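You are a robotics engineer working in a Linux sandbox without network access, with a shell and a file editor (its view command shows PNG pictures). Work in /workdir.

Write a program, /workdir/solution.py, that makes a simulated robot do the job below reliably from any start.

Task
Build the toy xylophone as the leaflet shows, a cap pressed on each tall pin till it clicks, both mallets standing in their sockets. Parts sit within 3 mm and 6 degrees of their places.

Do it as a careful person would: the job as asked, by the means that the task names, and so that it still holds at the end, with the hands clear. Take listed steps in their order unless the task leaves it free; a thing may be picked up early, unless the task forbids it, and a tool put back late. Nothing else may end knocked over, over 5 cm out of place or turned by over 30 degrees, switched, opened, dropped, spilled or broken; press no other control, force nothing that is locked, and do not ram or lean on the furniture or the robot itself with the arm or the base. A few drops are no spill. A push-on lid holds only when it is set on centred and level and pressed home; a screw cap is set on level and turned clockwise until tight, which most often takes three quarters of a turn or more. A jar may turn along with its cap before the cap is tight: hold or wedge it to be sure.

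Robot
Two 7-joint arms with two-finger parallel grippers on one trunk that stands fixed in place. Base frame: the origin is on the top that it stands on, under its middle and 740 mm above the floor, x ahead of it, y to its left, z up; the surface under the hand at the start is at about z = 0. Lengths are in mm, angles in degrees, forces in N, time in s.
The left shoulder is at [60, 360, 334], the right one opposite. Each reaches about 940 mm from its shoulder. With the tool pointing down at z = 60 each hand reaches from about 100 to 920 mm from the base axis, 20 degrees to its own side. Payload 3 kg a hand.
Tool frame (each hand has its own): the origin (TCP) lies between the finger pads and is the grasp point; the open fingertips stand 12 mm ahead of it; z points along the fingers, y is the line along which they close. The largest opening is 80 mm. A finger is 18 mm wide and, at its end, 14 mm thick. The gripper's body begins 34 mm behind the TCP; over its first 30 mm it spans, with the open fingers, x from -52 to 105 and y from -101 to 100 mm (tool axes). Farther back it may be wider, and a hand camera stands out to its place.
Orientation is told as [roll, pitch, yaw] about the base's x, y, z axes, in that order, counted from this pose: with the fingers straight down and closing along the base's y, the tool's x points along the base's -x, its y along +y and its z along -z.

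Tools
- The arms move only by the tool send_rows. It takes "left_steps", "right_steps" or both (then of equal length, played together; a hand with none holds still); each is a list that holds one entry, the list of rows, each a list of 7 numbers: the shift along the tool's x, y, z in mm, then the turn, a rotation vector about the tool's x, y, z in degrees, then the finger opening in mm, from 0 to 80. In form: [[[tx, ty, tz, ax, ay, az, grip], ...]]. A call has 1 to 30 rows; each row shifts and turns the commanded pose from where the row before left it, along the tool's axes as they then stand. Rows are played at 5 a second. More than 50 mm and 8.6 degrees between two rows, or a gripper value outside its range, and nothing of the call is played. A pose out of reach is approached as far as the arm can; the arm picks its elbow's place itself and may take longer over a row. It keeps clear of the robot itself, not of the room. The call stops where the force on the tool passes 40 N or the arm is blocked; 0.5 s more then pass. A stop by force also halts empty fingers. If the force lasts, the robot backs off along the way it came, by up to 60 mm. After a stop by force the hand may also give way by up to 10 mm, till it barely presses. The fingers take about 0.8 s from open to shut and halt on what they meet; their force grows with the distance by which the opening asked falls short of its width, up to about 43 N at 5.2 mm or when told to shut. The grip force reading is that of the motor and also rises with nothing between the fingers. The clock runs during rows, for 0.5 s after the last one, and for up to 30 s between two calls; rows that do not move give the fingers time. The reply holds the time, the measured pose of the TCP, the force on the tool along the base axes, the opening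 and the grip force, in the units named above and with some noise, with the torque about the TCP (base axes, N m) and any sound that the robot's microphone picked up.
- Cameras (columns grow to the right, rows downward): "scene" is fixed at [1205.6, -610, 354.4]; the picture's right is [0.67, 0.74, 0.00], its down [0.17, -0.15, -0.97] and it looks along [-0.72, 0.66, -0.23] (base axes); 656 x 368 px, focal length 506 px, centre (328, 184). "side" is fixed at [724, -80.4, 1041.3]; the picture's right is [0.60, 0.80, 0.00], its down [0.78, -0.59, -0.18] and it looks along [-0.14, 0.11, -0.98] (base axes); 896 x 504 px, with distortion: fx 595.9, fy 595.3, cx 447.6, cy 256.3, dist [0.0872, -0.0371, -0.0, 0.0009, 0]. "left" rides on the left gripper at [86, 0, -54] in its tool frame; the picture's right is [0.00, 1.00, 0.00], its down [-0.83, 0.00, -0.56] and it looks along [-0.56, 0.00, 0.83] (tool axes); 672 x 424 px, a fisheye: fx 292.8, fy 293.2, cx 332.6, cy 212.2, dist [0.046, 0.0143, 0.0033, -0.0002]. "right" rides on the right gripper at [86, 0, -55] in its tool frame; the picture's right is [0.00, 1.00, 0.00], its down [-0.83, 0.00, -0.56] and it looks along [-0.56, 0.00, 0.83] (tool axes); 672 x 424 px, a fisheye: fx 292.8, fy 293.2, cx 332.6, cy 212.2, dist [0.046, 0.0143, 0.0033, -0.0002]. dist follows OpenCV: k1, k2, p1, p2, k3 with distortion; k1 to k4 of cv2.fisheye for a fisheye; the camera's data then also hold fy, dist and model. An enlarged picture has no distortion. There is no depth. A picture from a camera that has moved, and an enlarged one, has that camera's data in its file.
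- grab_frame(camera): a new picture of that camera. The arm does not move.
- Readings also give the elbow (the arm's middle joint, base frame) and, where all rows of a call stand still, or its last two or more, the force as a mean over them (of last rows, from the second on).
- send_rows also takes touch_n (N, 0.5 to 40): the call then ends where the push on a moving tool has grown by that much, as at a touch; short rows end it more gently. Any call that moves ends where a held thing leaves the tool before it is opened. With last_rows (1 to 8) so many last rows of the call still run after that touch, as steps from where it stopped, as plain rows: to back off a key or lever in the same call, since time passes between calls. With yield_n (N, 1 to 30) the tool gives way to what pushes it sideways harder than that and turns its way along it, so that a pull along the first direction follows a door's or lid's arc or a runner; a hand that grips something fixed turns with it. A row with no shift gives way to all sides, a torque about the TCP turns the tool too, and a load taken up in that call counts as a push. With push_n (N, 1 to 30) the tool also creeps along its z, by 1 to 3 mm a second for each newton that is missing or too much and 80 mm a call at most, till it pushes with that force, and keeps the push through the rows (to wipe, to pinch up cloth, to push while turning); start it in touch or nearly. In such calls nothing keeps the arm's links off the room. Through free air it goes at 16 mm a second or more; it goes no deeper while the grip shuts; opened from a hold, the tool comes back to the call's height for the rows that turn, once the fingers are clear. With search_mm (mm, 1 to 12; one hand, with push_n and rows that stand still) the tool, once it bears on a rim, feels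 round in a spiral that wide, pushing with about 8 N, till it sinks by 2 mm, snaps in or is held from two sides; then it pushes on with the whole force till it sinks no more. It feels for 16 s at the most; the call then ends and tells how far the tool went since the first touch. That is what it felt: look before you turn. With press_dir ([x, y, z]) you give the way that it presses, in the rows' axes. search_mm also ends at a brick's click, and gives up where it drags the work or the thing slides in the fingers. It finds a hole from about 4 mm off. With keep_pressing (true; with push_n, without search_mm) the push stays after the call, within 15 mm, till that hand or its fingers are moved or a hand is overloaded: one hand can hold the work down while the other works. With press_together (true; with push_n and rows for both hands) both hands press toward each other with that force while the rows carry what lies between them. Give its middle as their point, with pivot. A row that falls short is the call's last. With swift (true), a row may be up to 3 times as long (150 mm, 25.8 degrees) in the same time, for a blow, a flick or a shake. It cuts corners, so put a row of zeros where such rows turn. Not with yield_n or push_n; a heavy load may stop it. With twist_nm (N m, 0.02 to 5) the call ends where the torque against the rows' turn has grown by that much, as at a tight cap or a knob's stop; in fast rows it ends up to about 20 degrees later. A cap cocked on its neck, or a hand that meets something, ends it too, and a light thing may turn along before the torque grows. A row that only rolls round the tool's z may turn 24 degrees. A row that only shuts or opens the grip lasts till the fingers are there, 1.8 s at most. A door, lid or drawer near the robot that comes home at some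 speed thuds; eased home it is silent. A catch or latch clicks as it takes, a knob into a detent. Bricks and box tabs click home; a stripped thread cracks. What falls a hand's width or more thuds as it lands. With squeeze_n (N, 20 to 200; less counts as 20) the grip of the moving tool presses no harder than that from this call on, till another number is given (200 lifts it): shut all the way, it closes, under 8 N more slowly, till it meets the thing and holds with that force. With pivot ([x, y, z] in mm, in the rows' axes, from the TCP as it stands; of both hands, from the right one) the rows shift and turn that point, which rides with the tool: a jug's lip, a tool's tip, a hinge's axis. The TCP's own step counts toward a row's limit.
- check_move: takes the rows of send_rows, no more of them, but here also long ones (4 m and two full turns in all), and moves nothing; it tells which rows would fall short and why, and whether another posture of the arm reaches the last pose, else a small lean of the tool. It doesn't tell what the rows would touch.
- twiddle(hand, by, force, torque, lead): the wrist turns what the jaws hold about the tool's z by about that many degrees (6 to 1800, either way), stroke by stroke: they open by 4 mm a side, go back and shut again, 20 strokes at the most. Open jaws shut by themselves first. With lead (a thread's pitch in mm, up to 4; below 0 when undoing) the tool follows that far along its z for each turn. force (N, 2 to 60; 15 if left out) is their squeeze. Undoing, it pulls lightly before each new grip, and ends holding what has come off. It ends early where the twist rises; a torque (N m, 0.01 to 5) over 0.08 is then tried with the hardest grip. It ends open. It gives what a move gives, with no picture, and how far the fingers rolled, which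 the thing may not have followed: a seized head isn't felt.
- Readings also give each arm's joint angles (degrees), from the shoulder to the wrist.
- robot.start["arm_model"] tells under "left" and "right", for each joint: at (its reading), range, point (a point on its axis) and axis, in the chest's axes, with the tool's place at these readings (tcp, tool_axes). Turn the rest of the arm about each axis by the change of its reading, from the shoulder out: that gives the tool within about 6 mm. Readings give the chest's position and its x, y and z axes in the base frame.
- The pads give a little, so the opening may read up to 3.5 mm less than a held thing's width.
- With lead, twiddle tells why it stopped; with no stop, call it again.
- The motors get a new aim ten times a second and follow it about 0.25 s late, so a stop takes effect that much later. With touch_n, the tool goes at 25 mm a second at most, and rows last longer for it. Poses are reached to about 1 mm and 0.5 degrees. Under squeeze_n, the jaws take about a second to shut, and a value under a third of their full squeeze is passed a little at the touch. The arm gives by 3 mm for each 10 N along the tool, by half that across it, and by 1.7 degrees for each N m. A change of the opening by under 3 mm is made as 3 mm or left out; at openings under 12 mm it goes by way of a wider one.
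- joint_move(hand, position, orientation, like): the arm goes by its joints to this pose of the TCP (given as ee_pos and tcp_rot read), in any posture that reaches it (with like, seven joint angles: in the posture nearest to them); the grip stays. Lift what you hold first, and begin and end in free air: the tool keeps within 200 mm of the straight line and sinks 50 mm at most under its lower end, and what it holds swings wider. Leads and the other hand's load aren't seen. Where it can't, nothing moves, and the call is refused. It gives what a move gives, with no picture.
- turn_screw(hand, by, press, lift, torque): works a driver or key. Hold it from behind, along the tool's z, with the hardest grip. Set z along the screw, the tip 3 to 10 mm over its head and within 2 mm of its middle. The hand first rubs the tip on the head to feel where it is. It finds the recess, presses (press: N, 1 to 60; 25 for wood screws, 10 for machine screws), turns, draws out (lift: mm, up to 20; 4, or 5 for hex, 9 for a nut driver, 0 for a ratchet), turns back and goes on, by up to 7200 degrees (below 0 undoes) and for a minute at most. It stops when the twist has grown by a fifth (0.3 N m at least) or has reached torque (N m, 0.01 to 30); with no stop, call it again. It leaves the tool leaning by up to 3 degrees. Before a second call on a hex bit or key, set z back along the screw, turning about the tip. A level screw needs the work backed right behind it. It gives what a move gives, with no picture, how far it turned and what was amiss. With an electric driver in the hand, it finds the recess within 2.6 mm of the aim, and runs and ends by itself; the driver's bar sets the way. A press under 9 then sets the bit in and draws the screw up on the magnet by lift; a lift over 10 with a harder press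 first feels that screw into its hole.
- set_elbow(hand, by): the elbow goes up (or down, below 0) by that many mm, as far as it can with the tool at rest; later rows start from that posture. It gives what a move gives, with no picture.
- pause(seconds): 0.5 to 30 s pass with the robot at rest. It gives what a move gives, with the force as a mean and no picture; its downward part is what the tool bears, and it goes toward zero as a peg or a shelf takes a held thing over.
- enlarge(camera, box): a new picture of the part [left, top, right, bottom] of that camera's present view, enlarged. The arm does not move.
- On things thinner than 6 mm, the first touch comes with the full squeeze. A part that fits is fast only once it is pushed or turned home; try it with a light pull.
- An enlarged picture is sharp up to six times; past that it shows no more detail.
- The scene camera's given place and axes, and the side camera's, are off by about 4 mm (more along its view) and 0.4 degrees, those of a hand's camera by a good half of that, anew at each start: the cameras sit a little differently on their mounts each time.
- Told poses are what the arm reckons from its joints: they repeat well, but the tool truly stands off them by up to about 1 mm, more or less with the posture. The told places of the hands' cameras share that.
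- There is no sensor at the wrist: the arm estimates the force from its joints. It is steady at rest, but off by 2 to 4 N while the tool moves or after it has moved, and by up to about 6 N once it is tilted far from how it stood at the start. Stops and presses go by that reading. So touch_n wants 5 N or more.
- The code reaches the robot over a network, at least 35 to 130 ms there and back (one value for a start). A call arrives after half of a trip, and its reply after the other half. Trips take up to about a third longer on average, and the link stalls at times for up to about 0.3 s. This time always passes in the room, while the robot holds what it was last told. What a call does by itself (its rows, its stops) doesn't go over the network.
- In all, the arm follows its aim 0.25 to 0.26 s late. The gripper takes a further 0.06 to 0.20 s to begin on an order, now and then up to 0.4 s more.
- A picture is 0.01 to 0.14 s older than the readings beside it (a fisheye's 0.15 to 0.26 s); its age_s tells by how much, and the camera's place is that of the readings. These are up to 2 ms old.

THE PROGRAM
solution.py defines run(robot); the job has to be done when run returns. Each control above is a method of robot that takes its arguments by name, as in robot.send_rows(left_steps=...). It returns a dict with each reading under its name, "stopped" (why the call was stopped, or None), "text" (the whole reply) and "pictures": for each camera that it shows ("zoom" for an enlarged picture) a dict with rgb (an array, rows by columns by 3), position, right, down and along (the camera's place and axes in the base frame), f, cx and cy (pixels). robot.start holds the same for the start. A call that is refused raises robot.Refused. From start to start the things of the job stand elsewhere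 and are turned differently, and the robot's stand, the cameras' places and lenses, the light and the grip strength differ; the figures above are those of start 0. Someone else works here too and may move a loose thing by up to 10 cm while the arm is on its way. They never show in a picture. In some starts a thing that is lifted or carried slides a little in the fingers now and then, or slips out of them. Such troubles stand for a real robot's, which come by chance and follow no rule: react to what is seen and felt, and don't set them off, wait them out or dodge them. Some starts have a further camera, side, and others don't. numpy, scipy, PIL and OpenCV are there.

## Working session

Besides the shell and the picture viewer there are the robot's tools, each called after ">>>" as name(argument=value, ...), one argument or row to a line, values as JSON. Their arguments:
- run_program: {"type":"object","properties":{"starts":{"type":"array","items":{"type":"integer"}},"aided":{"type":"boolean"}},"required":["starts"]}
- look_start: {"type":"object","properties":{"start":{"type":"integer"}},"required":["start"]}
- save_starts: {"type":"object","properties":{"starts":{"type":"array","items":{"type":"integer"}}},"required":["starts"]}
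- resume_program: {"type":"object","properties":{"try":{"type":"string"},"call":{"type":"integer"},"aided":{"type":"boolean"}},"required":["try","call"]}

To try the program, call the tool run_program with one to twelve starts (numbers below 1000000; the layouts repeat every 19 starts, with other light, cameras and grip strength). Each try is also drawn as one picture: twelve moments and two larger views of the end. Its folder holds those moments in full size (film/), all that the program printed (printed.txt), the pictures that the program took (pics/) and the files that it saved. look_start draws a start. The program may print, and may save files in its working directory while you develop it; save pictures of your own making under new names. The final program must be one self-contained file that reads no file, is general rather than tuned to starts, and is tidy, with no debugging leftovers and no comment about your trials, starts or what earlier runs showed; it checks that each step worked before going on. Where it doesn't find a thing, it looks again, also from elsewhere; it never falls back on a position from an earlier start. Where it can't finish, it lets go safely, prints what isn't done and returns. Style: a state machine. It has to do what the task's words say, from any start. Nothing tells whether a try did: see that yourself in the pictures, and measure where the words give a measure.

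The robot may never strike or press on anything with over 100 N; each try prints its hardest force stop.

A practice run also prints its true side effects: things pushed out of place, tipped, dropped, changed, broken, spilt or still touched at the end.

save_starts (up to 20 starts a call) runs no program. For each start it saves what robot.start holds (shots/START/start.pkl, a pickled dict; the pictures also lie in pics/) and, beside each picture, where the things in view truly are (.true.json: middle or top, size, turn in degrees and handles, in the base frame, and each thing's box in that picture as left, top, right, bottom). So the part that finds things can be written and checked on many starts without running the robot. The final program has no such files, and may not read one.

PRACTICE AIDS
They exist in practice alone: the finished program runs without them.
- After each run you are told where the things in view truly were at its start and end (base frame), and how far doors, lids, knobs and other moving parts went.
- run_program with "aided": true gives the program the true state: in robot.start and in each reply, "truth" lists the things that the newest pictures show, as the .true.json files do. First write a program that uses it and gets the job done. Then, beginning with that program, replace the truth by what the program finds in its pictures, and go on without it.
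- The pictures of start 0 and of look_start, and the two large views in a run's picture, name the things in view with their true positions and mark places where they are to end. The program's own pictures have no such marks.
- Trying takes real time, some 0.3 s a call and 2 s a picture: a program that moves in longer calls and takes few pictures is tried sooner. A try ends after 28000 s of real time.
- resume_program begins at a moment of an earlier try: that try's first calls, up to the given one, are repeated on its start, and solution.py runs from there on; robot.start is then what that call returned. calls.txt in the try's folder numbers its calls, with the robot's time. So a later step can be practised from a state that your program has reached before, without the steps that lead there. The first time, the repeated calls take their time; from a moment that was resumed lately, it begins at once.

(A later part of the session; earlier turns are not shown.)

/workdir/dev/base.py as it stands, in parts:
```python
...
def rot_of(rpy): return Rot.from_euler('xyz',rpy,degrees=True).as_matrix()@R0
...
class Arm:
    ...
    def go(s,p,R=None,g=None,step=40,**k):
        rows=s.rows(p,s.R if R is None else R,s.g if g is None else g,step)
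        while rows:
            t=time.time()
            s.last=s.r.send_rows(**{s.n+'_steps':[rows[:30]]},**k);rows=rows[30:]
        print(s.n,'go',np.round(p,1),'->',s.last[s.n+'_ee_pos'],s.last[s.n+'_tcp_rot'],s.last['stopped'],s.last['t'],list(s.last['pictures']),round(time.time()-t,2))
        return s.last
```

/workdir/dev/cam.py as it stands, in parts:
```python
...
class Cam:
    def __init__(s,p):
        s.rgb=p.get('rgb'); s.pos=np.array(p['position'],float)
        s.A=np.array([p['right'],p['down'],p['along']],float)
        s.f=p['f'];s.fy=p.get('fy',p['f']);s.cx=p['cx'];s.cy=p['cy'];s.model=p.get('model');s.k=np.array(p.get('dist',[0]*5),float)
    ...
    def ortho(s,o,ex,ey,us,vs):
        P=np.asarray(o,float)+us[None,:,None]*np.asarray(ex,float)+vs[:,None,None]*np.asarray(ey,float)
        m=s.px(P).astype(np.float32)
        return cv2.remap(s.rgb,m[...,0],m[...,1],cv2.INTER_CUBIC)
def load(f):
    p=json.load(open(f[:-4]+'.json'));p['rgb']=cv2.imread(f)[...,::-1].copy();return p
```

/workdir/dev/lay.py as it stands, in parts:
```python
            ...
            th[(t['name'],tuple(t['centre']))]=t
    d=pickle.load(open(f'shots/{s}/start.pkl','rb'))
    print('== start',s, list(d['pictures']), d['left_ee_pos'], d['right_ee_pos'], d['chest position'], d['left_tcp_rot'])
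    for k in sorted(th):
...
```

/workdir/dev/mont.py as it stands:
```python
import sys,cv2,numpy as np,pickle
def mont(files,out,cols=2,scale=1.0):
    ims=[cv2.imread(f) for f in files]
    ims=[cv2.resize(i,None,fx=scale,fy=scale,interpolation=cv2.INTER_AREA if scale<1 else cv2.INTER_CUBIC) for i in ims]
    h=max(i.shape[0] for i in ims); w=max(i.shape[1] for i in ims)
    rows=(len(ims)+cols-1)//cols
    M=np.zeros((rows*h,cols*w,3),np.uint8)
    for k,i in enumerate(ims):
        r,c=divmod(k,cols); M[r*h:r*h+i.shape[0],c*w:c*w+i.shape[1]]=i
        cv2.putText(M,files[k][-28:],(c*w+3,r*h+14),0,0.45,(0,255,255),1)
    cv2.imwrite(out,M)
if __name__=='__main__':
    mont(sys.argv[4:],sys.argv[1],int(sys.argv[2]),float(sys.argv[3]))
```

```bash
cd /workdir; cut -c1-420 runs/006_start0/printed.txt | grep -v "^left\|chest\|joint angles\|elbow:\|torque"
cat > dev/o5.py <<'E'
import sys,glob;sys.path.insert(0,'dev')
from cam import *
ims=[]
for s in range(19):
    d=pickle.load(open(f'shots/{s}/start.pkl','rb'))
    c=Cam(d['pictures']['side'])
    im=c.ortho([0,0,0],[0,-1,0],[-1,0,0],np.arange(-450,600,2.2),np.arange(-780,100,2.2))
    for x in range(0,800,100): cv2.putText(im,'-%d'%x,(0,int((780-x)/2.2)+3),0,.35,(0,255,255))
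    for y in range(-500,500,100): cv2.putText(im,'|%d'%y,(int((450-y)/2.2),395),0,.35,(0,255,255))
    cv2.putText(im,str(s),(220,20),0,.7,(255,255,0),2)
    ims.append(im)
ims.append(im*0)
cv2.imwrite('v/a.png',np.vstack([np.hstack(ims[i:i+4]) for i in range(0,20,4)])[...,::-1])
E
python3 dev/o5.py
```

```text
right go [ 560 -430   60] -> [559.5, -430.6, 59.8] [0.1, 0.0, 30.0] None 2.2 [] 1.61
pause err [-0.8 -0.3 -0.2] [0.0, 0.0, 29.8] F [1.3, 0.6, 0.8] 30.0 0.1 None 3.2
pause err [-0.8 -0.3 -0.2] [0.0, 0.0, 29.8] F [1.1, 0.7, 0.9] 30.0 0.2 None 4.3
pause err [-0.8 -0.3 -0.2] [0.0, 0.0, 29.8] F [1.2, 0.8, 0.8] 30.0 0.0 None 5.3
right go [ 560.8 -429.7   60.2] -> [560.1, -429.4, 60.0] [0.0, 0.0, 30.4] None 7.1 [] 0.55
right go [ 560.7 -430.4   60.2] -> [560.3, -430.8, 59.9] [0.0, 0.0, 29.8] None 8.9 [] 0.53
right go [ 560.4 -429.6   60.3] -> [559.5, -430.0, 60.0] [0.0, 0.0, 29.9] None 10.7 [] 0.55
right go [ 560.8 -429.5   60.3] -> [560.1, -429.2, 59.8] [0.0, 0.0, 29.9] None 12.5 [] 0.52
[0.3, 0, 0] err [-1.1  0.2 -0.5] [0.0, 0.0, 29.9] F [0.4, -1.2, 1.3] 30.0 0.2 None 13.3
[0.3, 0, 0] err [-0.7 -0.4 -0.6] [0.0, 0.0, 29.8] F [0.5, -0.5, 1.5] 30.0 0.0 None 14.1
[0.3, 0, 0] err [-0.9 -0.2 -0.4] [0.0, 0.0, 29.9] F [0.3, -0.7, 1.8] 30.0 0.0 None 14.8
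[-0.3, 0, 0] err [-0.6 -0.2 -0.4] [0.0, 0.0, 29.9] F [0.5, -0.7, 1.6] 30.0 0.1 None 15.6
[-0.3, 0, 0] err [-0.3 -0.2 -0.4] [0.0, 0.0, 29.8] F [0.7, -0.5, 1.6] 30.0 0.0 None 16.3
[-0.3, 0, 0] err [ 0.  -0.2 -0.4] [0.0, 0.0, 29.8] F [0.5, -0.6, 1.5] 30.0 0.0 None 17.1
[0, 0.3, 0] err [-0.8  0.4 -0.4] [0.0, 0.0, 29.9] F [0.9, -0.3, 1.5] 30.0 0.1 None 17.8
[0, 0.3, 0] err [-0.7  0.1 -0.4] [0.0, 0.0, 29.8] F [0.8, -0.5, 1.5] 30.0 0.0 None 18.6
[0, -0.3, 0] err [-0.7  0.4 -0.4] [0.0, 0.0, 29.9] F [0.9, -0.5, 1.4] 30.0 0.0 None 19.3
[0, -0.3, 0] err [-0.7  0.7 -0.4] [0.0, 0.0, 29.9] F [0.9, -0.4, 1.3] 30.0 0.1 None 20.1
[0, 0, -20] err [-0.7 -0.4  0.6] [0.0, 0.0, 29.8] F [0.3, 1.2, 1.3] 30.0 0.1 None 20.8
[0, 0, 20] err [-0.2 -0.2 -0.1] [0.0, 0.0, 29.9] F [1.3, 1.2, 0.4] 30.0 0.0 None 21.6
[0, 0, -5] err [-0.1 -0.   0.1] [0.0, 0.0, 29.8] F [1.8, 0.0, 1.2] 30.0 0.0 None 22.3
[0, 0, -5] err [-0.1 -0.  -0.5] [0.0, 0.0, 29.8] F [1.5, -0.4, 2.3] 30.0 0.0 None 23.1
[0, 0, -5] err [-0.8  0.3 -0.2] [0.0, 0.0, 29.9] F [1.7, 0.6, 2.3] 30.0 0.0 None 23.8
[0, 0, -5] err [-0.3 -0.2 -0. ] [0.0, 0.0, 29.8] F [1.3, -0.1, 2.9] 30.0 0.1 None 24.6
[0, 0, -5] err [-0.7 -0.  -0.7] [0.0, 0.1, 29.8] F [0.7, 1.5, 2.6] 30.0 0.1 None 25.3
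[0, 0, -5] err [-0.2 -0.1 -0.2] [0.0, 0.0, 29.8] F [1.4, 1.1, 2.5] 30.0 0.0 None 26.1
touch err [-0.1 -0.1  6.5] [0.0, 0.0, 29.9] F [0.7, -0.5, 2.4] 30.0 0.0 stopped in row 12 (right hand): the force on the tool changed by as much as was asked; the commanded pose now lies on the row's line, as far along as the tool got 29.1
t: 29.1
right_ee_pos: [560.7, -429.6, 11.8]
right_tcp_rot: [0.0, 0.0, 29.9]
right_force: [0.7, -0.5, 2.4]
right_grip_width: 30.0
right_grasp_force: 0.0
right joints allow a turn about the tool's z of: [200.0, -210.0]
stopped in row 12 (right hand): the force on the tool changed by as much as was asked; the commanded pose now lies on the row's line, as far along as the tool got
pause err [-0.2 -0.1  6.5] [0.0, 0.0, 29.8] F [0.4, -0.6, 2.0] 30.0 0.1 None 30.2
zero err [-0.2 -0.1  6.5] [0.0, 0.0, 29.8] F [0.1, -0.5, 2.2] 30.0 0.2 None 31.1
t: 31.1
right_ee_pos: [560.6, -429.6, 11.8]
right_tcp_rot: [0.0, 0.0, 29.8]
right_force: [0.1, -0.5, 2.2]
right_mean force: [0.28, -0.58, 2.06]
right_grip_width: 30.0
right_grasp_force: 0.2
right joints allow a turn about the tool's z of: [200.0, -210.0]
up10 err [-0.6 -0.2 16.2] [0.0, 0.0, 29.9] F [1.1, -0.6, 0.9] 30.0 0.1 None 31.9
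push err [-0.3  0.3  6.6] [0.0, 0.1, 29.9] F [-1.2, -0.2, 9.2] 30.2 0.8 None 34.4
t: 34.4
right joints allow a turn about the tool's z of: [200.0, -210.0]
zero err [-0.3  0.3  6.6] [0.0, 0.1, 29.9] F [-1.0, -0.1, 9.3] 30.2 0.7 None 35.4
up10 err [-0.8 -0.1 13.6] [0.0, 0.0, 29.9] F [2.0, -0.1, 0.0] 30.0 0.2 None 36.1
{'stopped': None, 'text': 'right hand would fall short: row 2 (row 2: the arm is stretched; short by 53.0 mm and 0.0 degrees; no clear posture reaches the last pose from here)', 'right hand would fall short': 'row 2 (row 2: the arm is stretched; short by 53.0 mm and 0.0 degrees; no clear posture reaches the last pose from here)', 'pictures': {}}
{'stopped': None, 'text': 'every row is in reach', 'every row is in reach': '', 'pictures': {}}
{'stopped': None, 'text': 'every row is in reach', 'every row is in reach': '', 'pictures': {}}
roll err [ -0.4   0.3 174.1] [-0.2, 0.3, -42.3] F [2.0, 0.2, 1.6] 30.0 0.0 None 38.3
jm err [-60.4 -20.6 344.7] [-0.1, 0.2, 90.0] F [2.9, 1.9, 2.6] 30.0 0.0 None 41.2
shut err [-60.5 -20.7 344.7] [-0.1, 0.2, 90.0] F [3.0, 1.8, 2.6] 0.0 31.9 None 42.4
14 err [-60.5 -20.7 344.7] [-0.1, 0.2, 90.0] F [3.2, 1.7, 2.7] 13.9 0.1 None 43.3
26 err [-60.5 -20.7 344.6] [-0.1, 0.2, 90.0] F [2.9, 1.7, 2.5] 25.9 0.1 None 44.3
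```

View /workdir/v/a.png

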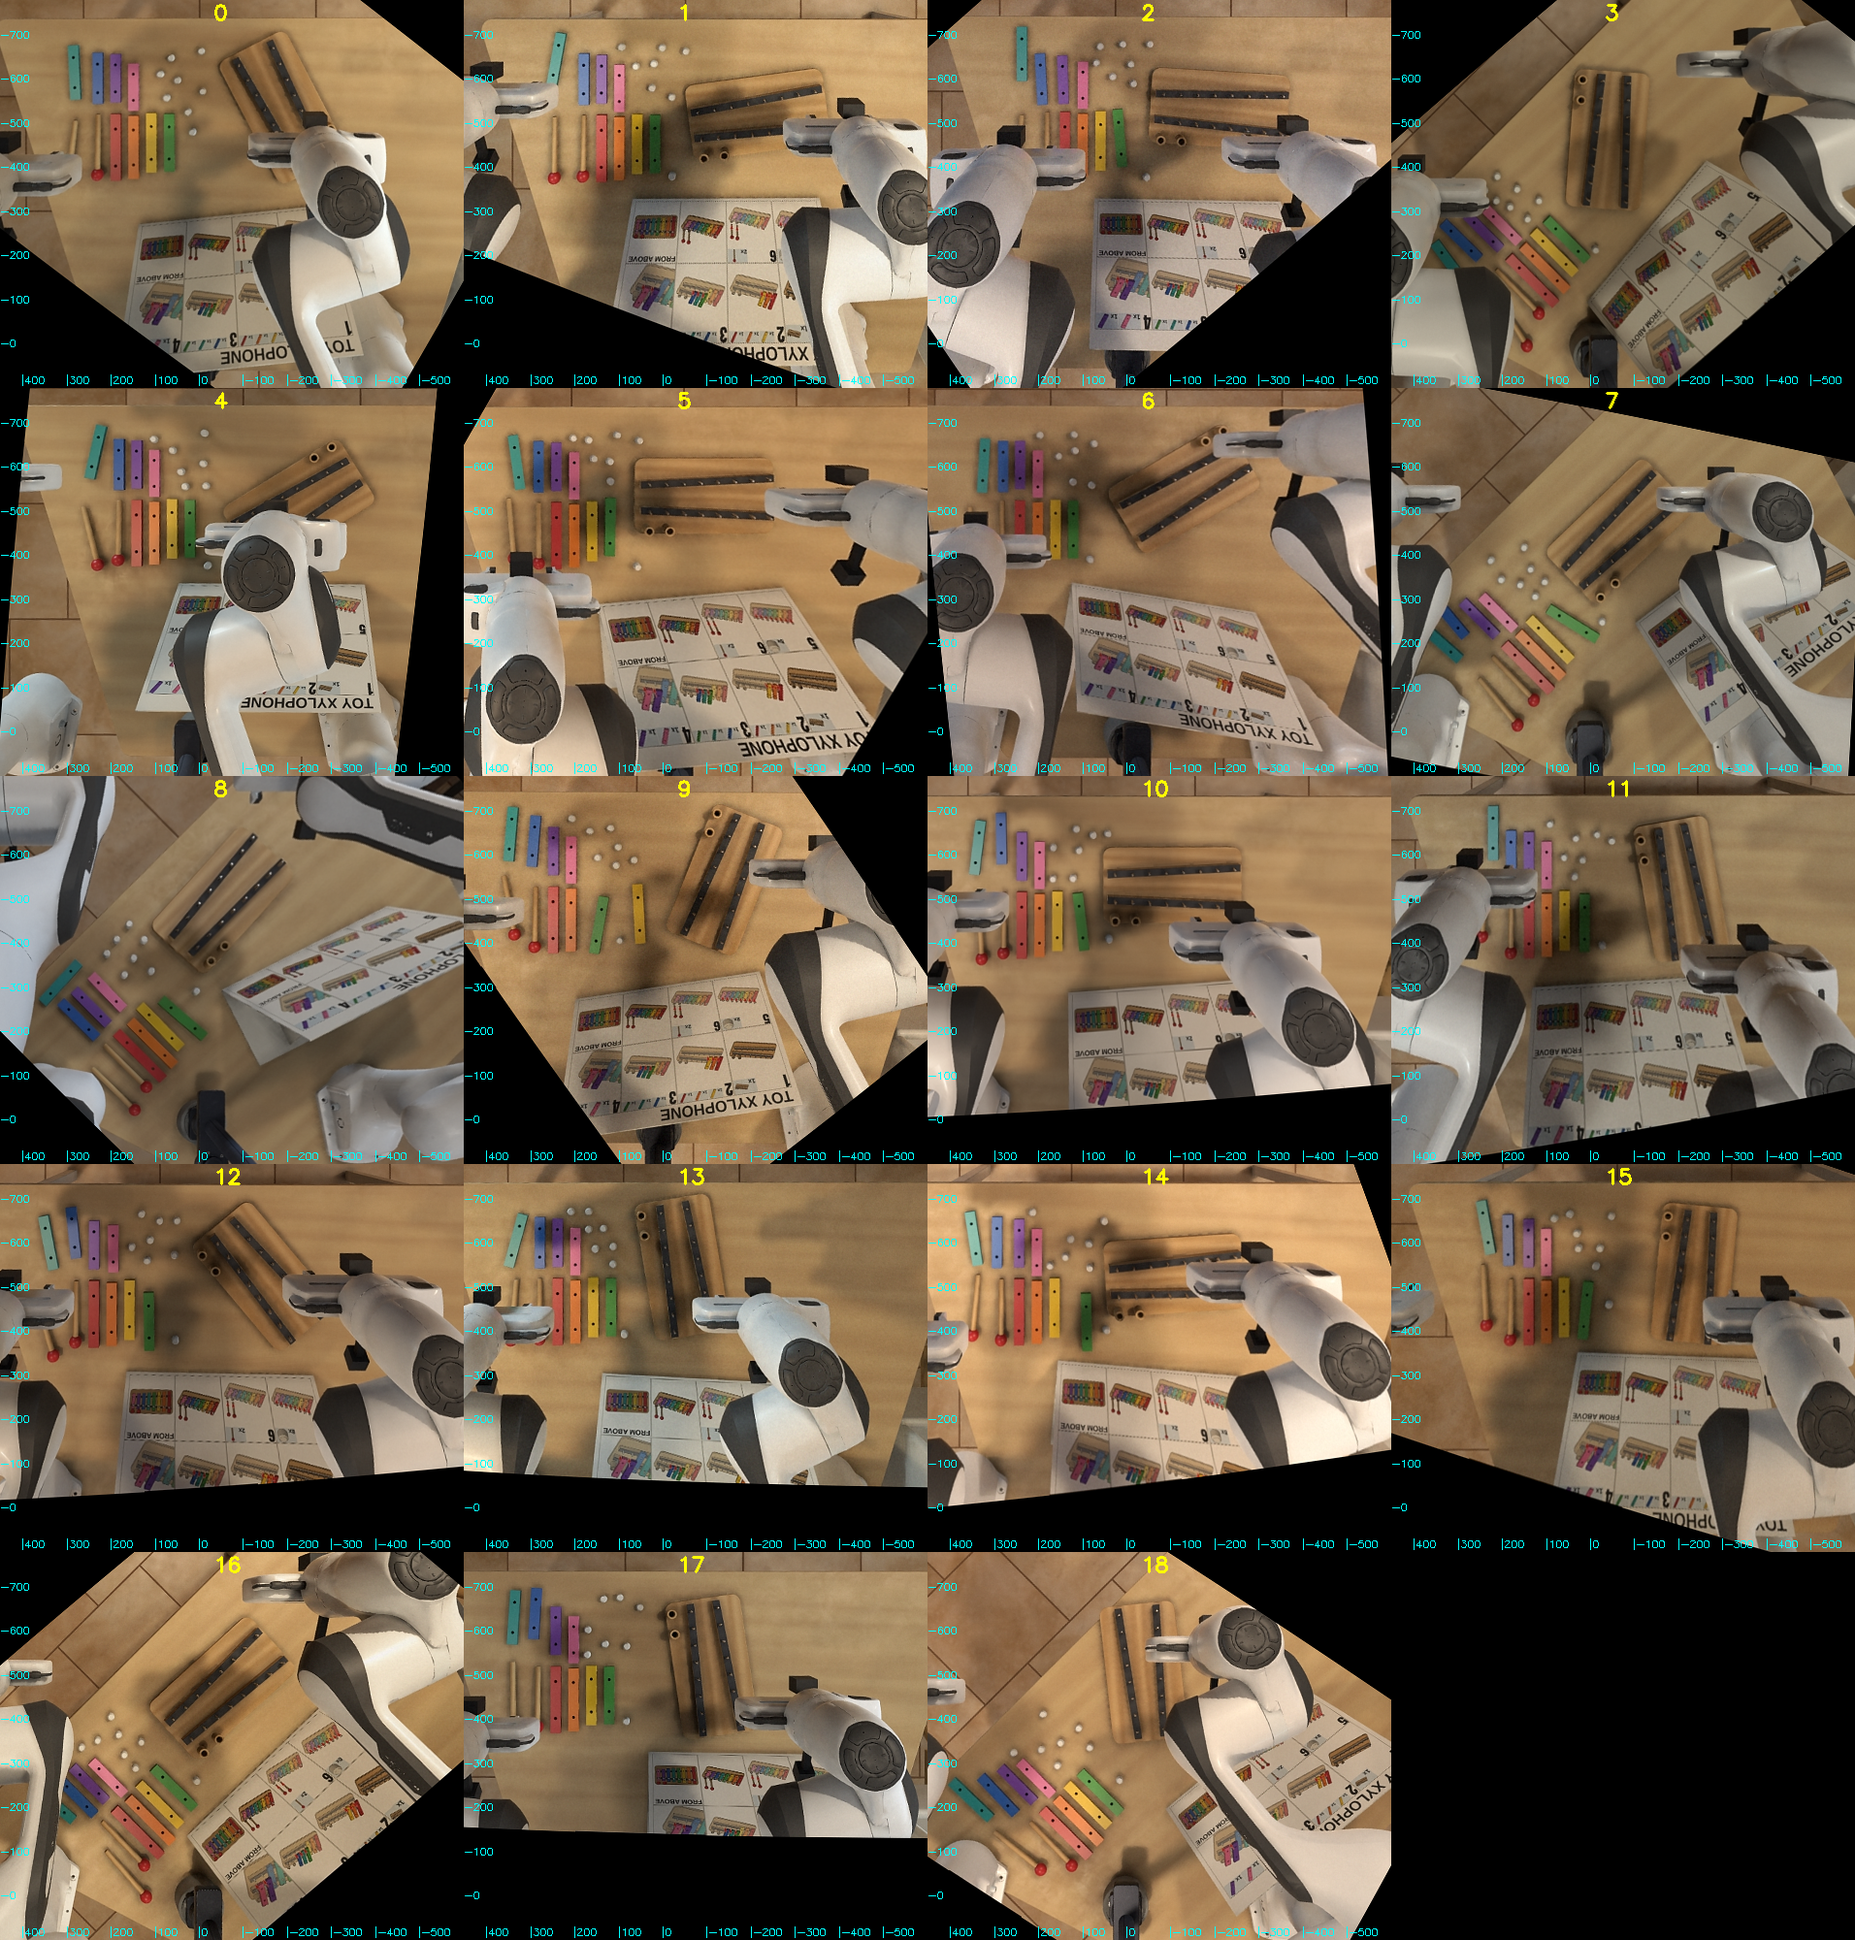

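```bash
cd /workdir; cat dev/base.py > solution.py; cat >> solution.py <<'E'
def run(robot):
    L=Arm(robot,'left');R=Arm(robot,'right')
    def chk(a,P,Rm):
        P=np.array(P,float)
        rv=Rot.from_matrix(a.R.T@Rm).as_rotvec(degrees=True)
        rows=[[*map(float,a.R.T@(P+[0,0,150]-a.p)),*map(float,rv),30.],[*map(float,Rm.T@[0,0,-150]),0,0,0,30.]]
        t=time.time()
        return robot.check_move(**{a.n+'_steps':[rows]})['text']+' %.1f'%(time.time()-t)
    T=[(t['name'],t['centre'],t['yaw']) for t in robot.start['truth'] if 'bar' in t['name'] or 'mallet' in t['name']]
    R.go([450,-560,400]);L.go([380,200,300],rot_of([0,0,0]))
    for n,c,y in T:
        for f in (90,-90):
            print('L',n,c,y+f,chk(L,[c[0],c[1],16],rot_of([0,0,y+f])))
    L.go([380,620,450],rot_of([0,0,30]));print(L.last['left_joint angles'])
    R.go([450,-200,420]);R.go([350,60,350],rot_of([0,0,45]));print(R.last['right_joint angles'])
    for n,c,y in T:
        for f in (90,270):
            print('R',n,c,y+f,chk(R,[c[0],c[1],16],rot_of([0,0,y+f])))
    robot.grab_frame(camera='scene');robot.grab_frame(camera='side');robot.grab_frame(camera='right')
E
```

```text
(no output)
```

>>> run_program(
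  starts=[3],
  aided=true,
)

```text
start 3: the program ran to its end; ended at 16 s after 48 calls; force stops 0; side effects: none; picture: runs/007_start3/film.png
truly, at the start (base frame, mm): xylophone frame middle [466.0, -35.0, 26.0], turned -4.0 degrees; red xylophone bar middle [149.0, 134.0, 5.0], turned -45.0 degrees; orange xylophone bar middle [177.0, 106.0, 5.0], turned -45.0 degrees; yellow xylophone bar middle [212.0, 85.0, 5.0], turned -45.0 degrees; green xylophone bar middle [240.0, 57.0, 5.0], turned -45.0 degrees; teal xylophone bar middle [185.0, 318.0, 5.0], turned -53.0 degrees; blue xylophone bar middle [238.0, 295.0, 5.0], turned -44.0 degrees; purple xylophone bar middle [258.0, 244.0, 5.0], turned -45.0 degrees; pink xylophone bar middle [272.0, 201.0, 5.0], turned -45.0 degrees; xylophone mallet middle [121.0, 163.0, 10.0], turned -45.0 degrees; xylophone mallet middle [56.0, 180.0, 10.0], turned -57.0 degrees; pin cap middle [352.0, 242.0, 8.0], turned -49.0 degrees; pin cap middle [329.0, 120.0, 8.0], turned 141.0 degrees; pin cap middle [384.0, 214.0, 8.0], turned -38.0 degrees; pin cap middle [288.0, 145.0, 8.0], turned 125.0 degrees; pin cap middle [355.0, 169.0, 8.0], turned -61.0 degrees
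truly, at the end (base frame, mm): xylophone frame middle [466.0, -35.0, 26.0], turned -4.0 degrees; red xylophone bar middle [149.0, 134.0, 5.0], turned -45.0 degrees; orange xylophone bar middle [177.0, 106.0, 5.0], turned -45.0 degrees; yellow xylophone bar middle [212.0, 85.0, 5.0], turned -45.0 degrees; green xylophone bar middle [240.0, 57.0, 5.0], turned -45.0 degrees; teal xylophone bar middle [185.0, 318.0, 5.0], turned -53.0 degrees; blue xylophone bar middle [238.0, 295.0, 5.0], turned -44.0 degrees; purple xylophone bar middle [258.0, 244.0, 5.0], turned -45.0 degrees; pink xylophone bar middle [272.0, 201.0, 5.0], turned -45.0 degrees; xylophone mallet middle [121.0, 163.0, 10.0], turned -45.0 degrees; xylophone mallet middle [56.0, 180.0, 10.0], turned -57.0 degrees; pin cap middle [352.0, 242.0, 8.0], turned -49.0 degrees; pin cap middle [329.0, 120.0, 8.0], turned 141.0 degrees; pin cap middle [384.0, 214.0, 8.0], turned -38.0 degrees; pin cap middle [288.0, 145.0, 8.0], turned 125.0 degrees; pin cap middle [355.0, 169.0, 8.0], turned -61.0 degrees
ry row is in reach 0.1
R yellow xylophone bar [212.0, 85.0, 5.0] 45.0 every row is in reach 0.1
R yellow xylophone bar [212.0, 85.0, 5.0] 225.0 every row is in reach 0.1
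R green xylophone bar [240.0, 57.0, 5.0] 45.0 every row is in reach 0.1
R green xylophone bar [240.0, 57.0, 5.0] 225.0 every row is in reach 0.1
R teal xylophone bar [185.0, 318.0, 5.0] 37.0 right hand would fall short: row 1, 2 (row 1: the arm would meet the other arm; short by 66.0 mm and 1.0 degrees; no clear posture reaches the last pose from here) 0.2
R teal xylophone bar [185.0, 318.0, 5.0] 217.0 right hand would fall short: row 1, 2 (row 1: the arm would meet the other arm; short by 35.0 mm and 17.0 degrees; no clear posture reaches the last pose from here) 0.3
R blue xylophone bar [238.0, 295.0, 5.0] 46.0 right hand would fall short: row 2 (row 2: the arm would meet the robot's body; short by 100.0 mm and 0.0 degrees; no clear posture reaches the last pose from here; it does with the tool turned by [-11.0, 10.0, 0.0] degrees about the base axes) 0.2
R blue xylophone bar [238.0, 295.0, 5.0] 226.0 right hand would fall short: row 1, 2 (row 1: the arm would meet the robot's body; short by 101.0 mm and 56.0 degrees; no clear posture reaches the last pose from here; it does with the tool turned by [10.0, 11.0, 0.0] degrees about the base axes) 0.3
R purple xylophone bar [258.0, 244.0, 5.0] 45.0 every row is in reach 0.1
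R purple xylophone bar [258.0, 244.0, 5.0] 225.0 every row is in reach 0.1
R pink xylophone bar [272.0, 201.0, 5.0] 45.0 every row is in reach 0.1
R pink xylophone bar [272.0, 201.0, 5.0] 225.0 every row is in reach 0.1
R xylophone mallet [121.0, 163.0, 10.0] 45.0 every row is in reach 0.1
R xylophone mallet [121.0, 163.0, 10.0] 225.0 right hand would fall short: row 1 (row 1: the arm would meet the other arm; short by 38.0 mm and 22.0 degrees; another posture of the arm reaches the last pose) 0.4
R xylophone mallet [56.0, 180.0, 10.0] 33.0 right hand would fall short: row 1, 2 (row 1: the arm would meet the other arm; short by 142.0 mm and 4.0 degrees; no clear posture reaches the last pose from here; it does with the tool turned by [13.0, 8.0, 0.0] degrees about the base axes) 0.2
R xylophone mallet [56.0, 180.0, 10.0] 213.0 right hand would fall short: row 1, 2 (row 1: the arm would meet the other arm; short by 103.0 mm and 47.0 degrees; no clear posture reaches the last pose from here; it does with the tool turned by [13.0, 8.0, 0.0] degrees about the base axes) 0.4
```

```bash
cd /workdir; sed 's/xylophone //; s/hand would fall short//' runs/007_start3/printed.txt | cut -c1-420;  python3 dev/mont.py v/a.png 2 1 $(ls runs/007_start3/pics/*.png | tail -n 3) shots/8/pics/000_scene.png
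```

```text
right go [ 450 -560  400] -> [451.4, -559.2, 399.5] [0.0, 0.0, 0.0] None 3.7 [] 2.8
left go [380 200 300] -> [379.8, 199.6, 299.4] [0.2, -0.1, -0.1] None 5.3 [] 1.17
L red bar [149.0, 134.0, 5.0] 45.0 left : row 1, 2 (row 1: joint 2, 4 at its end (1 is at the shoulder); short by 35.0 mm and 6.0 degrees; another posture of the arm reaches the last pose) 0.3
L red bar [149.0, 134.0, 5.0] -135.0 left : row 1, 2 (row 1: joint 2, 4 at its end (1 is at the shoulder); short by 35.0 mm and 16.0 degrees; another posture of the arm reaches the last pose) 0.2
L orange bar [177.0, 106.0, 5.0] 45.0 every row is in reach 0.2
L orange bar [177.0, 106.0, 5.0] -135.0 every row is in reach 0.1
L yellow bar [212.0, 85.0, 5.0] 45.0 every row is in reach 0.1
L yellow bar [212.0, 85.0, 5.0] -135.0 every row is in reach 0.1
L green bar [240.0, 57.0, 5.0] 45.0 every row is in reach 0.1
L green bar [240.0, 57.0, 5.0] -135.0 every row is in reach 0.1
L teal bar [185.0, 318.0, 5.0] 37.0 left : row 1, 2 (row 1: joint 2, 4 at its end (1 is at the shoulder); short by 118.0 mm and 16.0 degrees; no clear posture reaches the last pose from here) 0.2
L teal bar [185.0, 318.0, 5.0] -143.0 left : row 1, 2 (row 1: joint 2, 4 at its end (1 is at the shoulder); short by 118.0 mm and 64.0 degrees; no clear posture reaches the last pose from here) 0.2
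L blue bar [238.0, 295.0, 5.0] 46.0 left : row 1, 2 (row 1: joint 2, 4 at its end (1 is at the shoulder); short by 67.0 mm and 14.0 degrees; no clear posture reaches the last pose from here; it does with the tool turned by [-11.0, 10.0, 0.0] degrees about the base axes) 0.1
L blue bar [238.0, 295.0, 5.0] -134.0 left : row 1, 2 (row 1: joint 2, 4 at its end (1 is at the shoulder); short by 67.0 mm and 41.0 degrees; no clear posture reaches the last pose from here; it does with the tool turned by [10.0, 11.0, 0.0] degrees about the base axes) 0.2
L purple bar [258.0, 244.0, 5.0] 45.0 left : row 1, 2 (row 1: joint 2, 4 at its end (1 is at the shoulder); short by 28.0 mm and 7.0 degrees; another posture of the arm reaches the last pose) 0.2
L purple bar [258.0, 244.0, 5.0] -135.0 left : row 1, 2 (row 1: joint 2, 4 at its end (1 is at the shoulder); short by 28.0 mm and 19.0 degrees; another posture of the arm reaches the last pose) 0.3
L pink bar [272.0, 201.0, 5.0] 45.0 every row is in reach 0.1
L pink bar [272.0, 201.0, 5.0] -135.0 every row is in reach 0.3
L mallet [121.0, 163.0, 10.0] 45.0 left : row 1, 2 (row 1: joint 2, 4 at its end (1 is at the shoulder); short by 102.0 mm and 16.0 degrees; another posture of the arm reaches the last pose) 0.2
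L mallet [121.0, 163.0, 10.0] -135.0 left : row 1, 2 (row 1: joint 2, 4 at its end (1 is at the shoulder); short by 102.0 mm and 46.0 degrees; another posture of the arm reaches the last pose) 0.2
L mallet [56.0, 180.0, 10.0] 33.0 left : row 1, 2 (row 1: joint 2, 4 at its end (1 is at the shoulder); short by 171.0 mm and 16.0 degrees; no clear posture reaches the last pose from here; it does with the tool turned by [13.0, 8.0, 0.0] degrees about the base axes) 0.2
L mallet [56.0, 180.0, 10.0] -147.0 left : row 1, 2 (row 1: joint 2, 4 at its end (1 is at the shoulder); short by 170.0 mm and 70.0 degrees; no clear posture reaches the last pose from here; it does with the tool turned by [13.0, 8.0, 0.0] degrees about the base axes) 0.2
left go [380 620 450] -> [379.7, 620.7, 449.6] [-0.3, 0.1, 30.1] None 9.2 [] 2.21
[-15.1, -28.5, -19.6, 128.1, -9.1, 79.3, -0.5]
right go [ 450 -200  420] -> [450.4, -200.1, 419.8] [0.0, 0.0, 0.0] None 12.5 [] 2.36
right go [350  60 350] -> [349.0, 60.5, 349.9] [-0.1, -0.1, 45.1] None 14.8 [] 1.9
[25.6, -8.2, 28.8, 124.2, 4.3, 63.0, 7.2]
R red bar [149.0, 134.0, 5.0] 45.0 every row is in reach 0.1
R red bar [149.0, 134.0, 5.0] 225.0 every row is in reach 0.1
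R orange bar [177.0, 106.0, 5.0] 45.0 every row is in reach 0.1
R orange bar [177.0, 106.0, 5.0] 225.0 every row is in reach 0.1
R yellow bar [212.0, 85.0, 5.0] 45.0 every row is in reach 0.1
R yellow bar [212.0, 85.0, 5.0] 225.0 every row is in reach 0.1
R green bar [240.0, 57.0, 5.0] 45.0 every row is in reach 0.1
R green bar [240.0, 57.0, 5.0] 225.0 every row is in reach 0.1
R teal bar [185.0, 318.0, 5.0] 37.0 right : row 1, 2 (row 1: the arm would meet the other arm; short by 66.0 mm and 1.0 degrees; no clear posture reaches the last pose from here) 0.2
R teal bar [185.0, 318.0, 5.0] 217.0 right : row 1, 2 (row 1: the arm would meet the other arm; short by 35.0 mm and 17.0 degrees; no clear posture reaches the last pose from here) 0.3
R blue bar [238.0, 295.0, 5.0] 46.0 right : row 2 (row 2: the arm would meet the robot's body; short by 100.0 mm and 0.0 degrees; no clear posture reaches the last pose from here; it does with the tool turned by [-11.0, 10.0, 0.0] degrees about the base axes) 0.2
R blue bar [238.0, 295.0, 5.0] 226.0 right : row 1, 2 (row 1: the arm would meet the robot's body; short by 101.0 mm and 56.0 degrees; no clear posture reaches the last pose from here; it does with the tool turned by [10.0, 11.0, 0.0] degrees about the base axes) 0.3
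R purple bar [258.0, 244.0, 5.0] 45.0 every row is in reach 0.1
R purple bar [258.0, 244.0, 5.0] 225.0 every row is in reach 0.1
R pink bar [272.0, 201.0, 5.0] 45.0 every row is in reach 0.1
R pink bar [272.0, 201.0, 5.0] 225.0 every row is in reach 0.1
R mallet [121.0, 163.0, 10.0] 45.0 every row is in reach 0.1
R mallet [121.0, 163.0, 10.0] 225.0 right : row 1 (row 1: the arm would meet the other arm; short by 38.0 mm and 22.0 degrees; another posture of the arm reaches the last pose) 0.4
R mallet [56.0, 180.0, 10.0] 33.0 right : row 1, 2 (row 1: the arm would meet the other arm; short by 142.0 mm and 4.0 degrees; no clear posture reaches the last pose from here; it does with the tool turned by [13.0, 8.0, 0.0] degrees about the base axes) 0.2
R mallet [56.0, 180.0, 10.0] 213.0 right : row 1, 2 (row 1: the arm would meet the other arm; short by 103.0 mm and 47.0 degrees; no clear posture reaches the last pose from here; it does with the tool turned by [13.0, 8.0, 0.0] degrees about the base axes) 0.4
```

View /workdir/v/a.png

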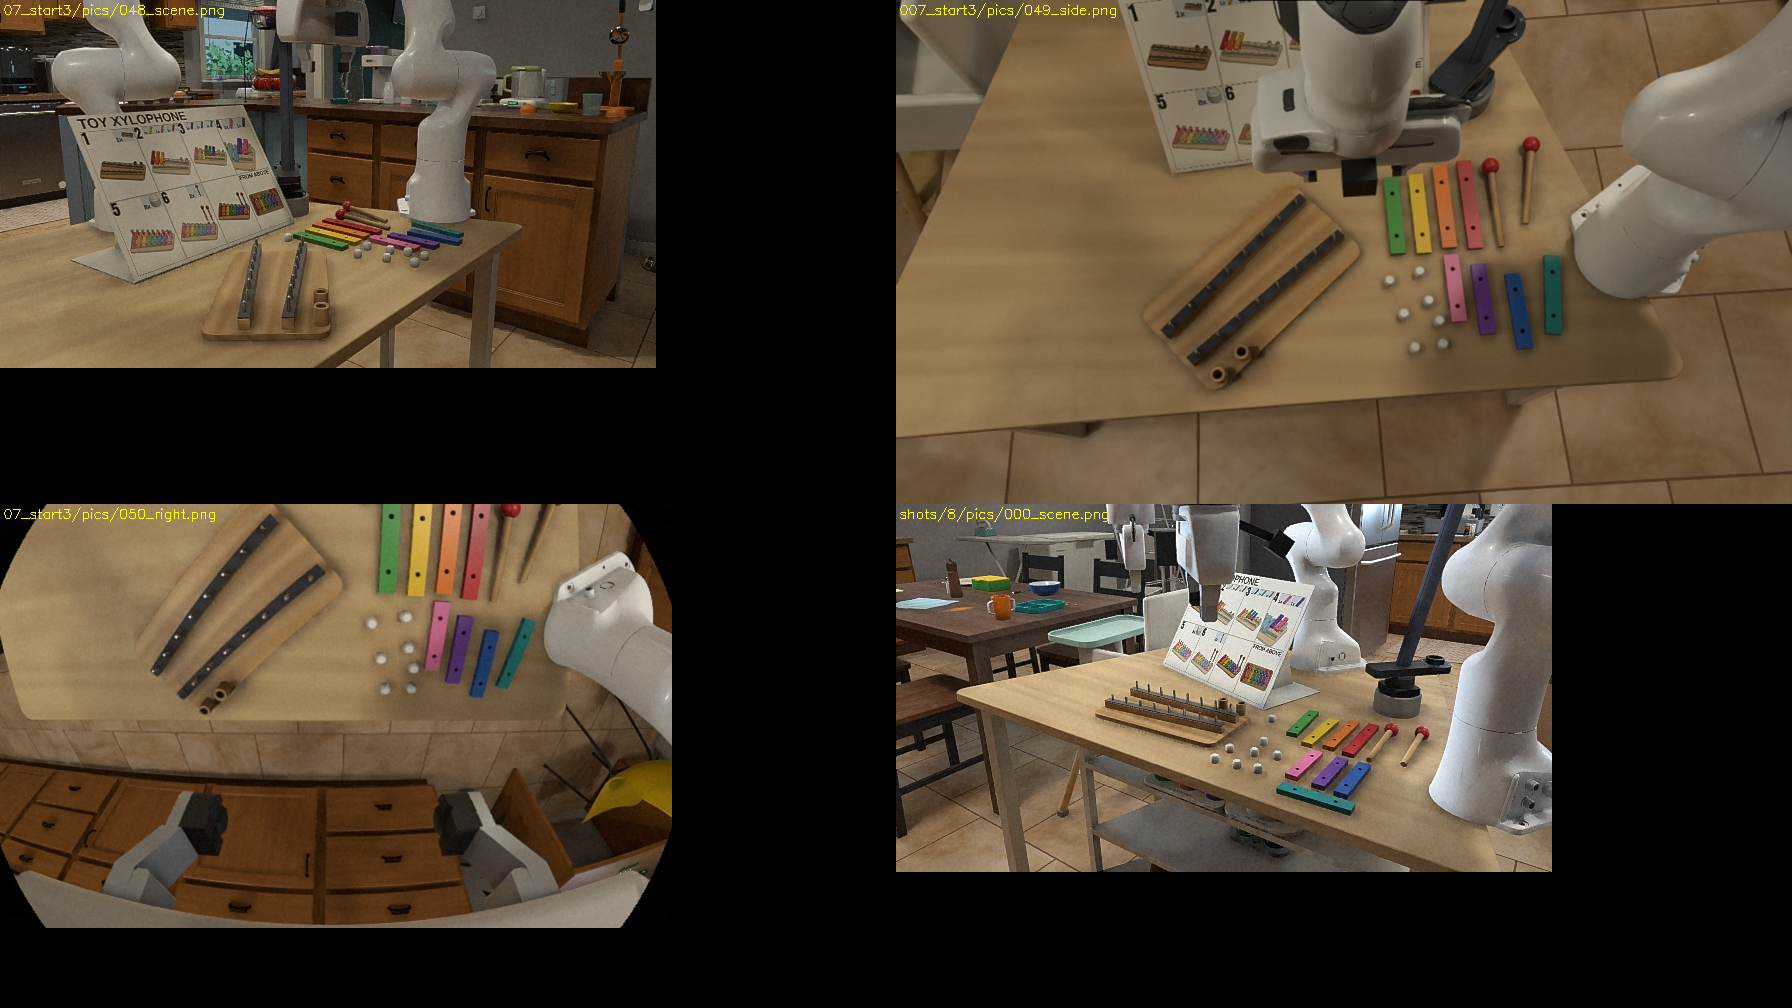

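```bash
cd /workdir; cat > dev/o6.py <<'E'
import sys,glob;sys.path.insert(0,'dev')
from cam import *
def ray(c,u,v):
    d=c.A.T@np.array([(u-c.cx)/c.f,(v-c.cy)/c.fy,1]);return d
def onz(c,u,v,z): d=ray(c,u,v);return c.pos+d*(z-c.pos[2])/d[2]
def onp(c,u,v,P,n): d=ray(c,u,v);return c.pos+d*((P-c.pos)@n)/(d@n)
C=lambda n:Cam(load(f'runs/002_start0/pics/{n:03d}_zoom.png'))
bl=onz(C(5),388/1.4,500/1.4,2);br=onz(C(6),752/1.4,303/1.4,2);fb=onz(C(5),116/1.4,362/1.4,2)
e=(br-bl)/np.linalg.norm(br-bl);tl=onp(C(3),167/1.4,30/1.4,bl,e)
print(bl,br,np.linalg.norm(br-bl),fb,np.linalg.norm(fb-bl),tl,np.linalg.norm(tl-bl),np.degrees(np.arctan2(tl[2]-2,np.linalg.norm((tl-bl)[:2]))))
c=Cam(load('runs/007_start3/pics/048_scene.png'))
bl=onz(c,122,281,2);br=onz(c,295,224,2);e=(br-bl)/np.linalg.norm(br-bl);tl=onp(c,65,115,bl,e);tr=onp(c,246,104,br,e)
print(bl,br,np.linalg.norm(br-bl),tl,tr,np.linalg.norm(tl-bl),np.degrees(np.arctan2(tl[2]-2,np.linalg.norm((tl-bl)[:2]))))
ims=[]
for s in (8,4,5,1):
    d=pickle.load(open(f'shots/{s}/start.pkl','rb'));c=Cam(d['pictures']['scene']);print(c.pos)
    im=c.ortho([0,0,0],[-1,0,0],[0,0,-1],np.arange(-200,200,1.),np.arange(-500,30,1.))
    for x in range(-150,151,50): cv2.putText(im,'|%d'%-x,(x+200,525),0,.35,(0,255,255))
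    for z in range(0,500,50): cv2.putText(im,'-%d'%z,(0,503-z),0,.35,(0,255,255))
    ims.append(im)
cv2.imwrite('v/a.png',np.hstack(ims)[...,::-1])
for s in range(19):
    d=pickle.load(open(f'shots/{s}/start.pkl','rb'));print(s,d['pictures']['scene']['position'],d['pictures']['scene']['rgb'].shape,d['pictures']['left']['rgb'].shape,d['pictures']['left']['f'],d['pictures']['left']['dist'],d['pictures']['right']['f'],np.array(d['pictures']['left']['position'])-d['left_ee_pos'],d['pictures']['left']['along'])
E
python3 dev/o6.py
```

```text
[ 329.89470475 -273.14993723    2.        ] [292.87738145 139.73293331   2.        ] 414.53895716123776 [ 144.13199206 -290.88955509    2.        ] 186.6078226274156 [ 183.44083237 -286.28036895  262.68862271] 299.2986852358364 60.57484734564827
[ 386.11370063 -292.65966255    2.        ] [77.82184     6.47828556  2.        ] 429.5665062950671 [ 286.70103409 -395.1144535   271.1425611 ] [ -28.87397341 -103.48252364  272.6794812 ] 304.65977853204777 62.057716560754265
[593.1 958.8 439.2]
[1107.2  684.6  360.1]
[934.4 799.8 388.5]
[768.7 790.6 307.1]
0 [1205.6 -610.   354.4] (368, 656, 3) (424, 672, 3) 292.8 [ 0.046   0.0143  0.0033 -0.0002] 292.8 [-86.1   0.1  54.2] [ 0.5622  0.0009 -0.827 ]
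1 [768.7 790.6 307.1] (368, 656, 3) (424, 672, 3) 292.8 [ 0.046   0.0143  0.0033 -0.0002] 292.8 [-85.3   0.5  54.3] [ 5.631e-01 -6.000e-04 -8.263e-01]
2 [877.4 727.1 439.5] (368, 656, 3) (424, 672, 3) 292.8 [ 0.046   0.0143  0.0033 -0.0002] 292.8 [-85.6   0.7  54.2] [ 5.622e-01  1.000e-04 -8.270e-01]
3 [1209.1  -27.6  334.6] (368, 656, 3) (424, 672, 3) 292.8 [ 0.046   0.0143  0.0033 -0.0002] 292.8 [-85.1  -0.3  54. ] [ 0.5624  0.001  -0.8268]
4 [1107.2  684.6  360.1] (368, 656, 3) (424, 672, 3) 292.8 [ 0.046   0.0143  0.0033 -0.0002] 292.8 [-85.9   0.1  54.2] [ 0.5637  0.0009 -0.826 ]
5 [934.4 799.8 388.5] (368, 656, 3) (424, 672, 3) 292.8 [ 0.046   0.0143  0.0033 -0.0002] 292.8 [-85.7  -0.4  54. ] [ 5.647e-01 -2.000e-04 -8.253e-01]
6 [1112.8 -660.8  390.5] (368, 656, 3) (424, 672, 3) 292.8 [ 0.046   0.0143  0.0033 -0.0002] 292.8 [-86.    0.3  54.5] [ 5.621e-01 -6.000e-04 -8.270e-01]
7 [1183.9 -296.8  545.1] (368, 656, 3) (424, 672, 3) 292.8 [ 0.046   0.0143  0.0033 -0.0002] 292.8 [-85.6  -0.2  54.3] [ 5.617e-01 -6.000e-04 -8.273e-01]
8 [593.1 958.8 439.2] (368, 656, 3) (424, 672, 3) 292.8 [ 0.046   0.0143  0.0033 -0.0002] 292.8 [-85.3   0.3  54.4] [ 5.637e-01 -2.000e-04 -8.261e-01]
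9 [1139.7 -520.7  445.2] (368, 656, 3) (424, 672, 3) 292.8 [ 0.046   0.0143  0.0033 -0.0002] 292.8 [-85.8  -0.1  54.2] [ 0.5624  0.0013 -0.8268]
10 [854.2 804.7 429.7] (368, 656, 3) (424, 672, 3) 292.8 [ 0.046   0.0143  0.0033 -0.0002] 292.8 [-85.3  -0.2  54.2] [ 0.5636 -0.0009 -0.826 ]
11 [1153.6  592.7  360.3] (368, 656, 3) (424, 672, 3) 292.8 [ 0.046   0.0143  0.0033 -0.0002] 292.8 [-86.   -0.4  54.1] [ 5.627e-01  3.000e-04 -8.267e-01]
12 [ 824.2 -789.8  339.8] (368, 656, 3) (424, 672, 3) 292.8 [ 0.046   0.0143  0.0033 -0.0002] 292.8 [-85.4   0.4  54.6] [ 5.623e-01  4.000e-04 -8.269e-01]
13 [1131.2  666.   484.3] (368, 656, 3) (424, 672, 3) 292.8 [ 0.046   0.0143  0.0033 -0.0002] 292.8 [-85.3   0.3  54.4] [ 0.563  -0.001  -0.8265]
14 [1174.9  539.5  512. ] (368, 656, 3) (424, 672, 3) 292.8 [ 0.046   0.0143  0.0033 -0.0002] 292.8 [-85.7  -0.3  54.3] [ 5.614e-01  8.000e-04 -8.276e-01]
15 [1009.1 -802.4  376.8] (368, 656, 3) (424, 672, 3) 292.8 [ 0.046   0.0143  0.0033 -0.0002] 292.8 [-86.    0.5  54.7] [ 5.623e-01 -5.000e-04 -8.269e-01]
16 [1117.4 -396.4  376.3] (368, 656, 3) (424, 672, 3) 292.8 [ 0.046   0.0143  0.0033 -0.0002] 292.8 [-86.2   0.1  53.8] [ 0.5621 -0.0011 -0.8271]
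17 [988.1 742.4 507.3] (368, 656, 3) (424, 672, 3) 292.8 [ 0.046   0.0143  0.0033 -0.0002] 292.8 [-85.5  -0.6  54.3] [ 5.603e-01  5.000e-04 -8.282e-01]
18 [1159.6 -412.1  417.1] (368, 656, 3) (424, 672, 3) 292.8 [ 0.046   0.0143  0.0033 -0.0002] 292.8 [-85.3  -0.2  54.4] [ 5.639e-01  2.000e-04 -8.258e-01]
```

View /workdir/v/a.png

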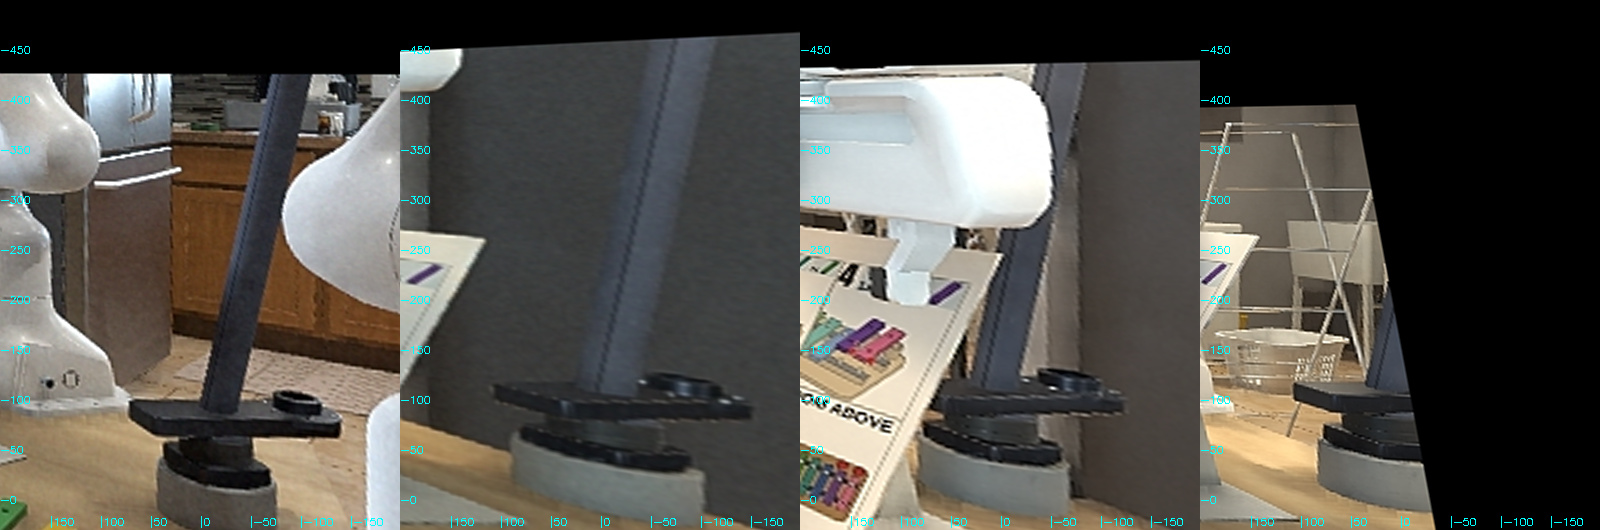

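>>> save_starts(
  starts=[19,22,34,41,57,60,110,1003,2015,5007],
)

```text
shots/19: start.pkl, pics/000_scene.true.json, pics/000_right.true.json, pics/000_left.true.json, pics/000_side.true.json
shots/22: start.pkl, pics/000_scene.true.json, pics/000_right.true.json, pics/000_left.true.json, pics/000_side.true.json
shots/34: start.pkl, pics/000_scene.true.json, pics/000_right.true.json, pics/000_left.true.json, pics/000_side.true.json
shots/41: start.pkl, pics/000_scene.true.json, pics/000_right.true.json, pics/000_left.true.json, pics/000_side.true.json
shots/57: start.pkl, pics/000_scene.true.json, pics/000_right.true.json, pics/000_left.true.json, pics/000_side.true.json
shots/60: start.pkl, pics/000_scene.true.json, pics/000_right.true.json, pics/000_left.true.json, pics/000_side.true.json
shots/110: start.pkl, pics/000_scene.true.json, pics/000_right.true.json, pics/000_left.true.json, pics/000_side.true.json
shots/1003: start.pkl, pics/000_scene.true.json, pics/000_right.true.json, pics/000_left.true.json, pics/000_side.true.json
shots/2015: start.pkl, pics/000_scene.true.json, pics/000_right.true.json, pics/000_left.true.json, pics/000_side.true.json
shots/5007: start.pkl, pics/000_scene.true.json, pics/000_right.true.json, pics/000_left.true.json, pics/000_side.true.json
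```

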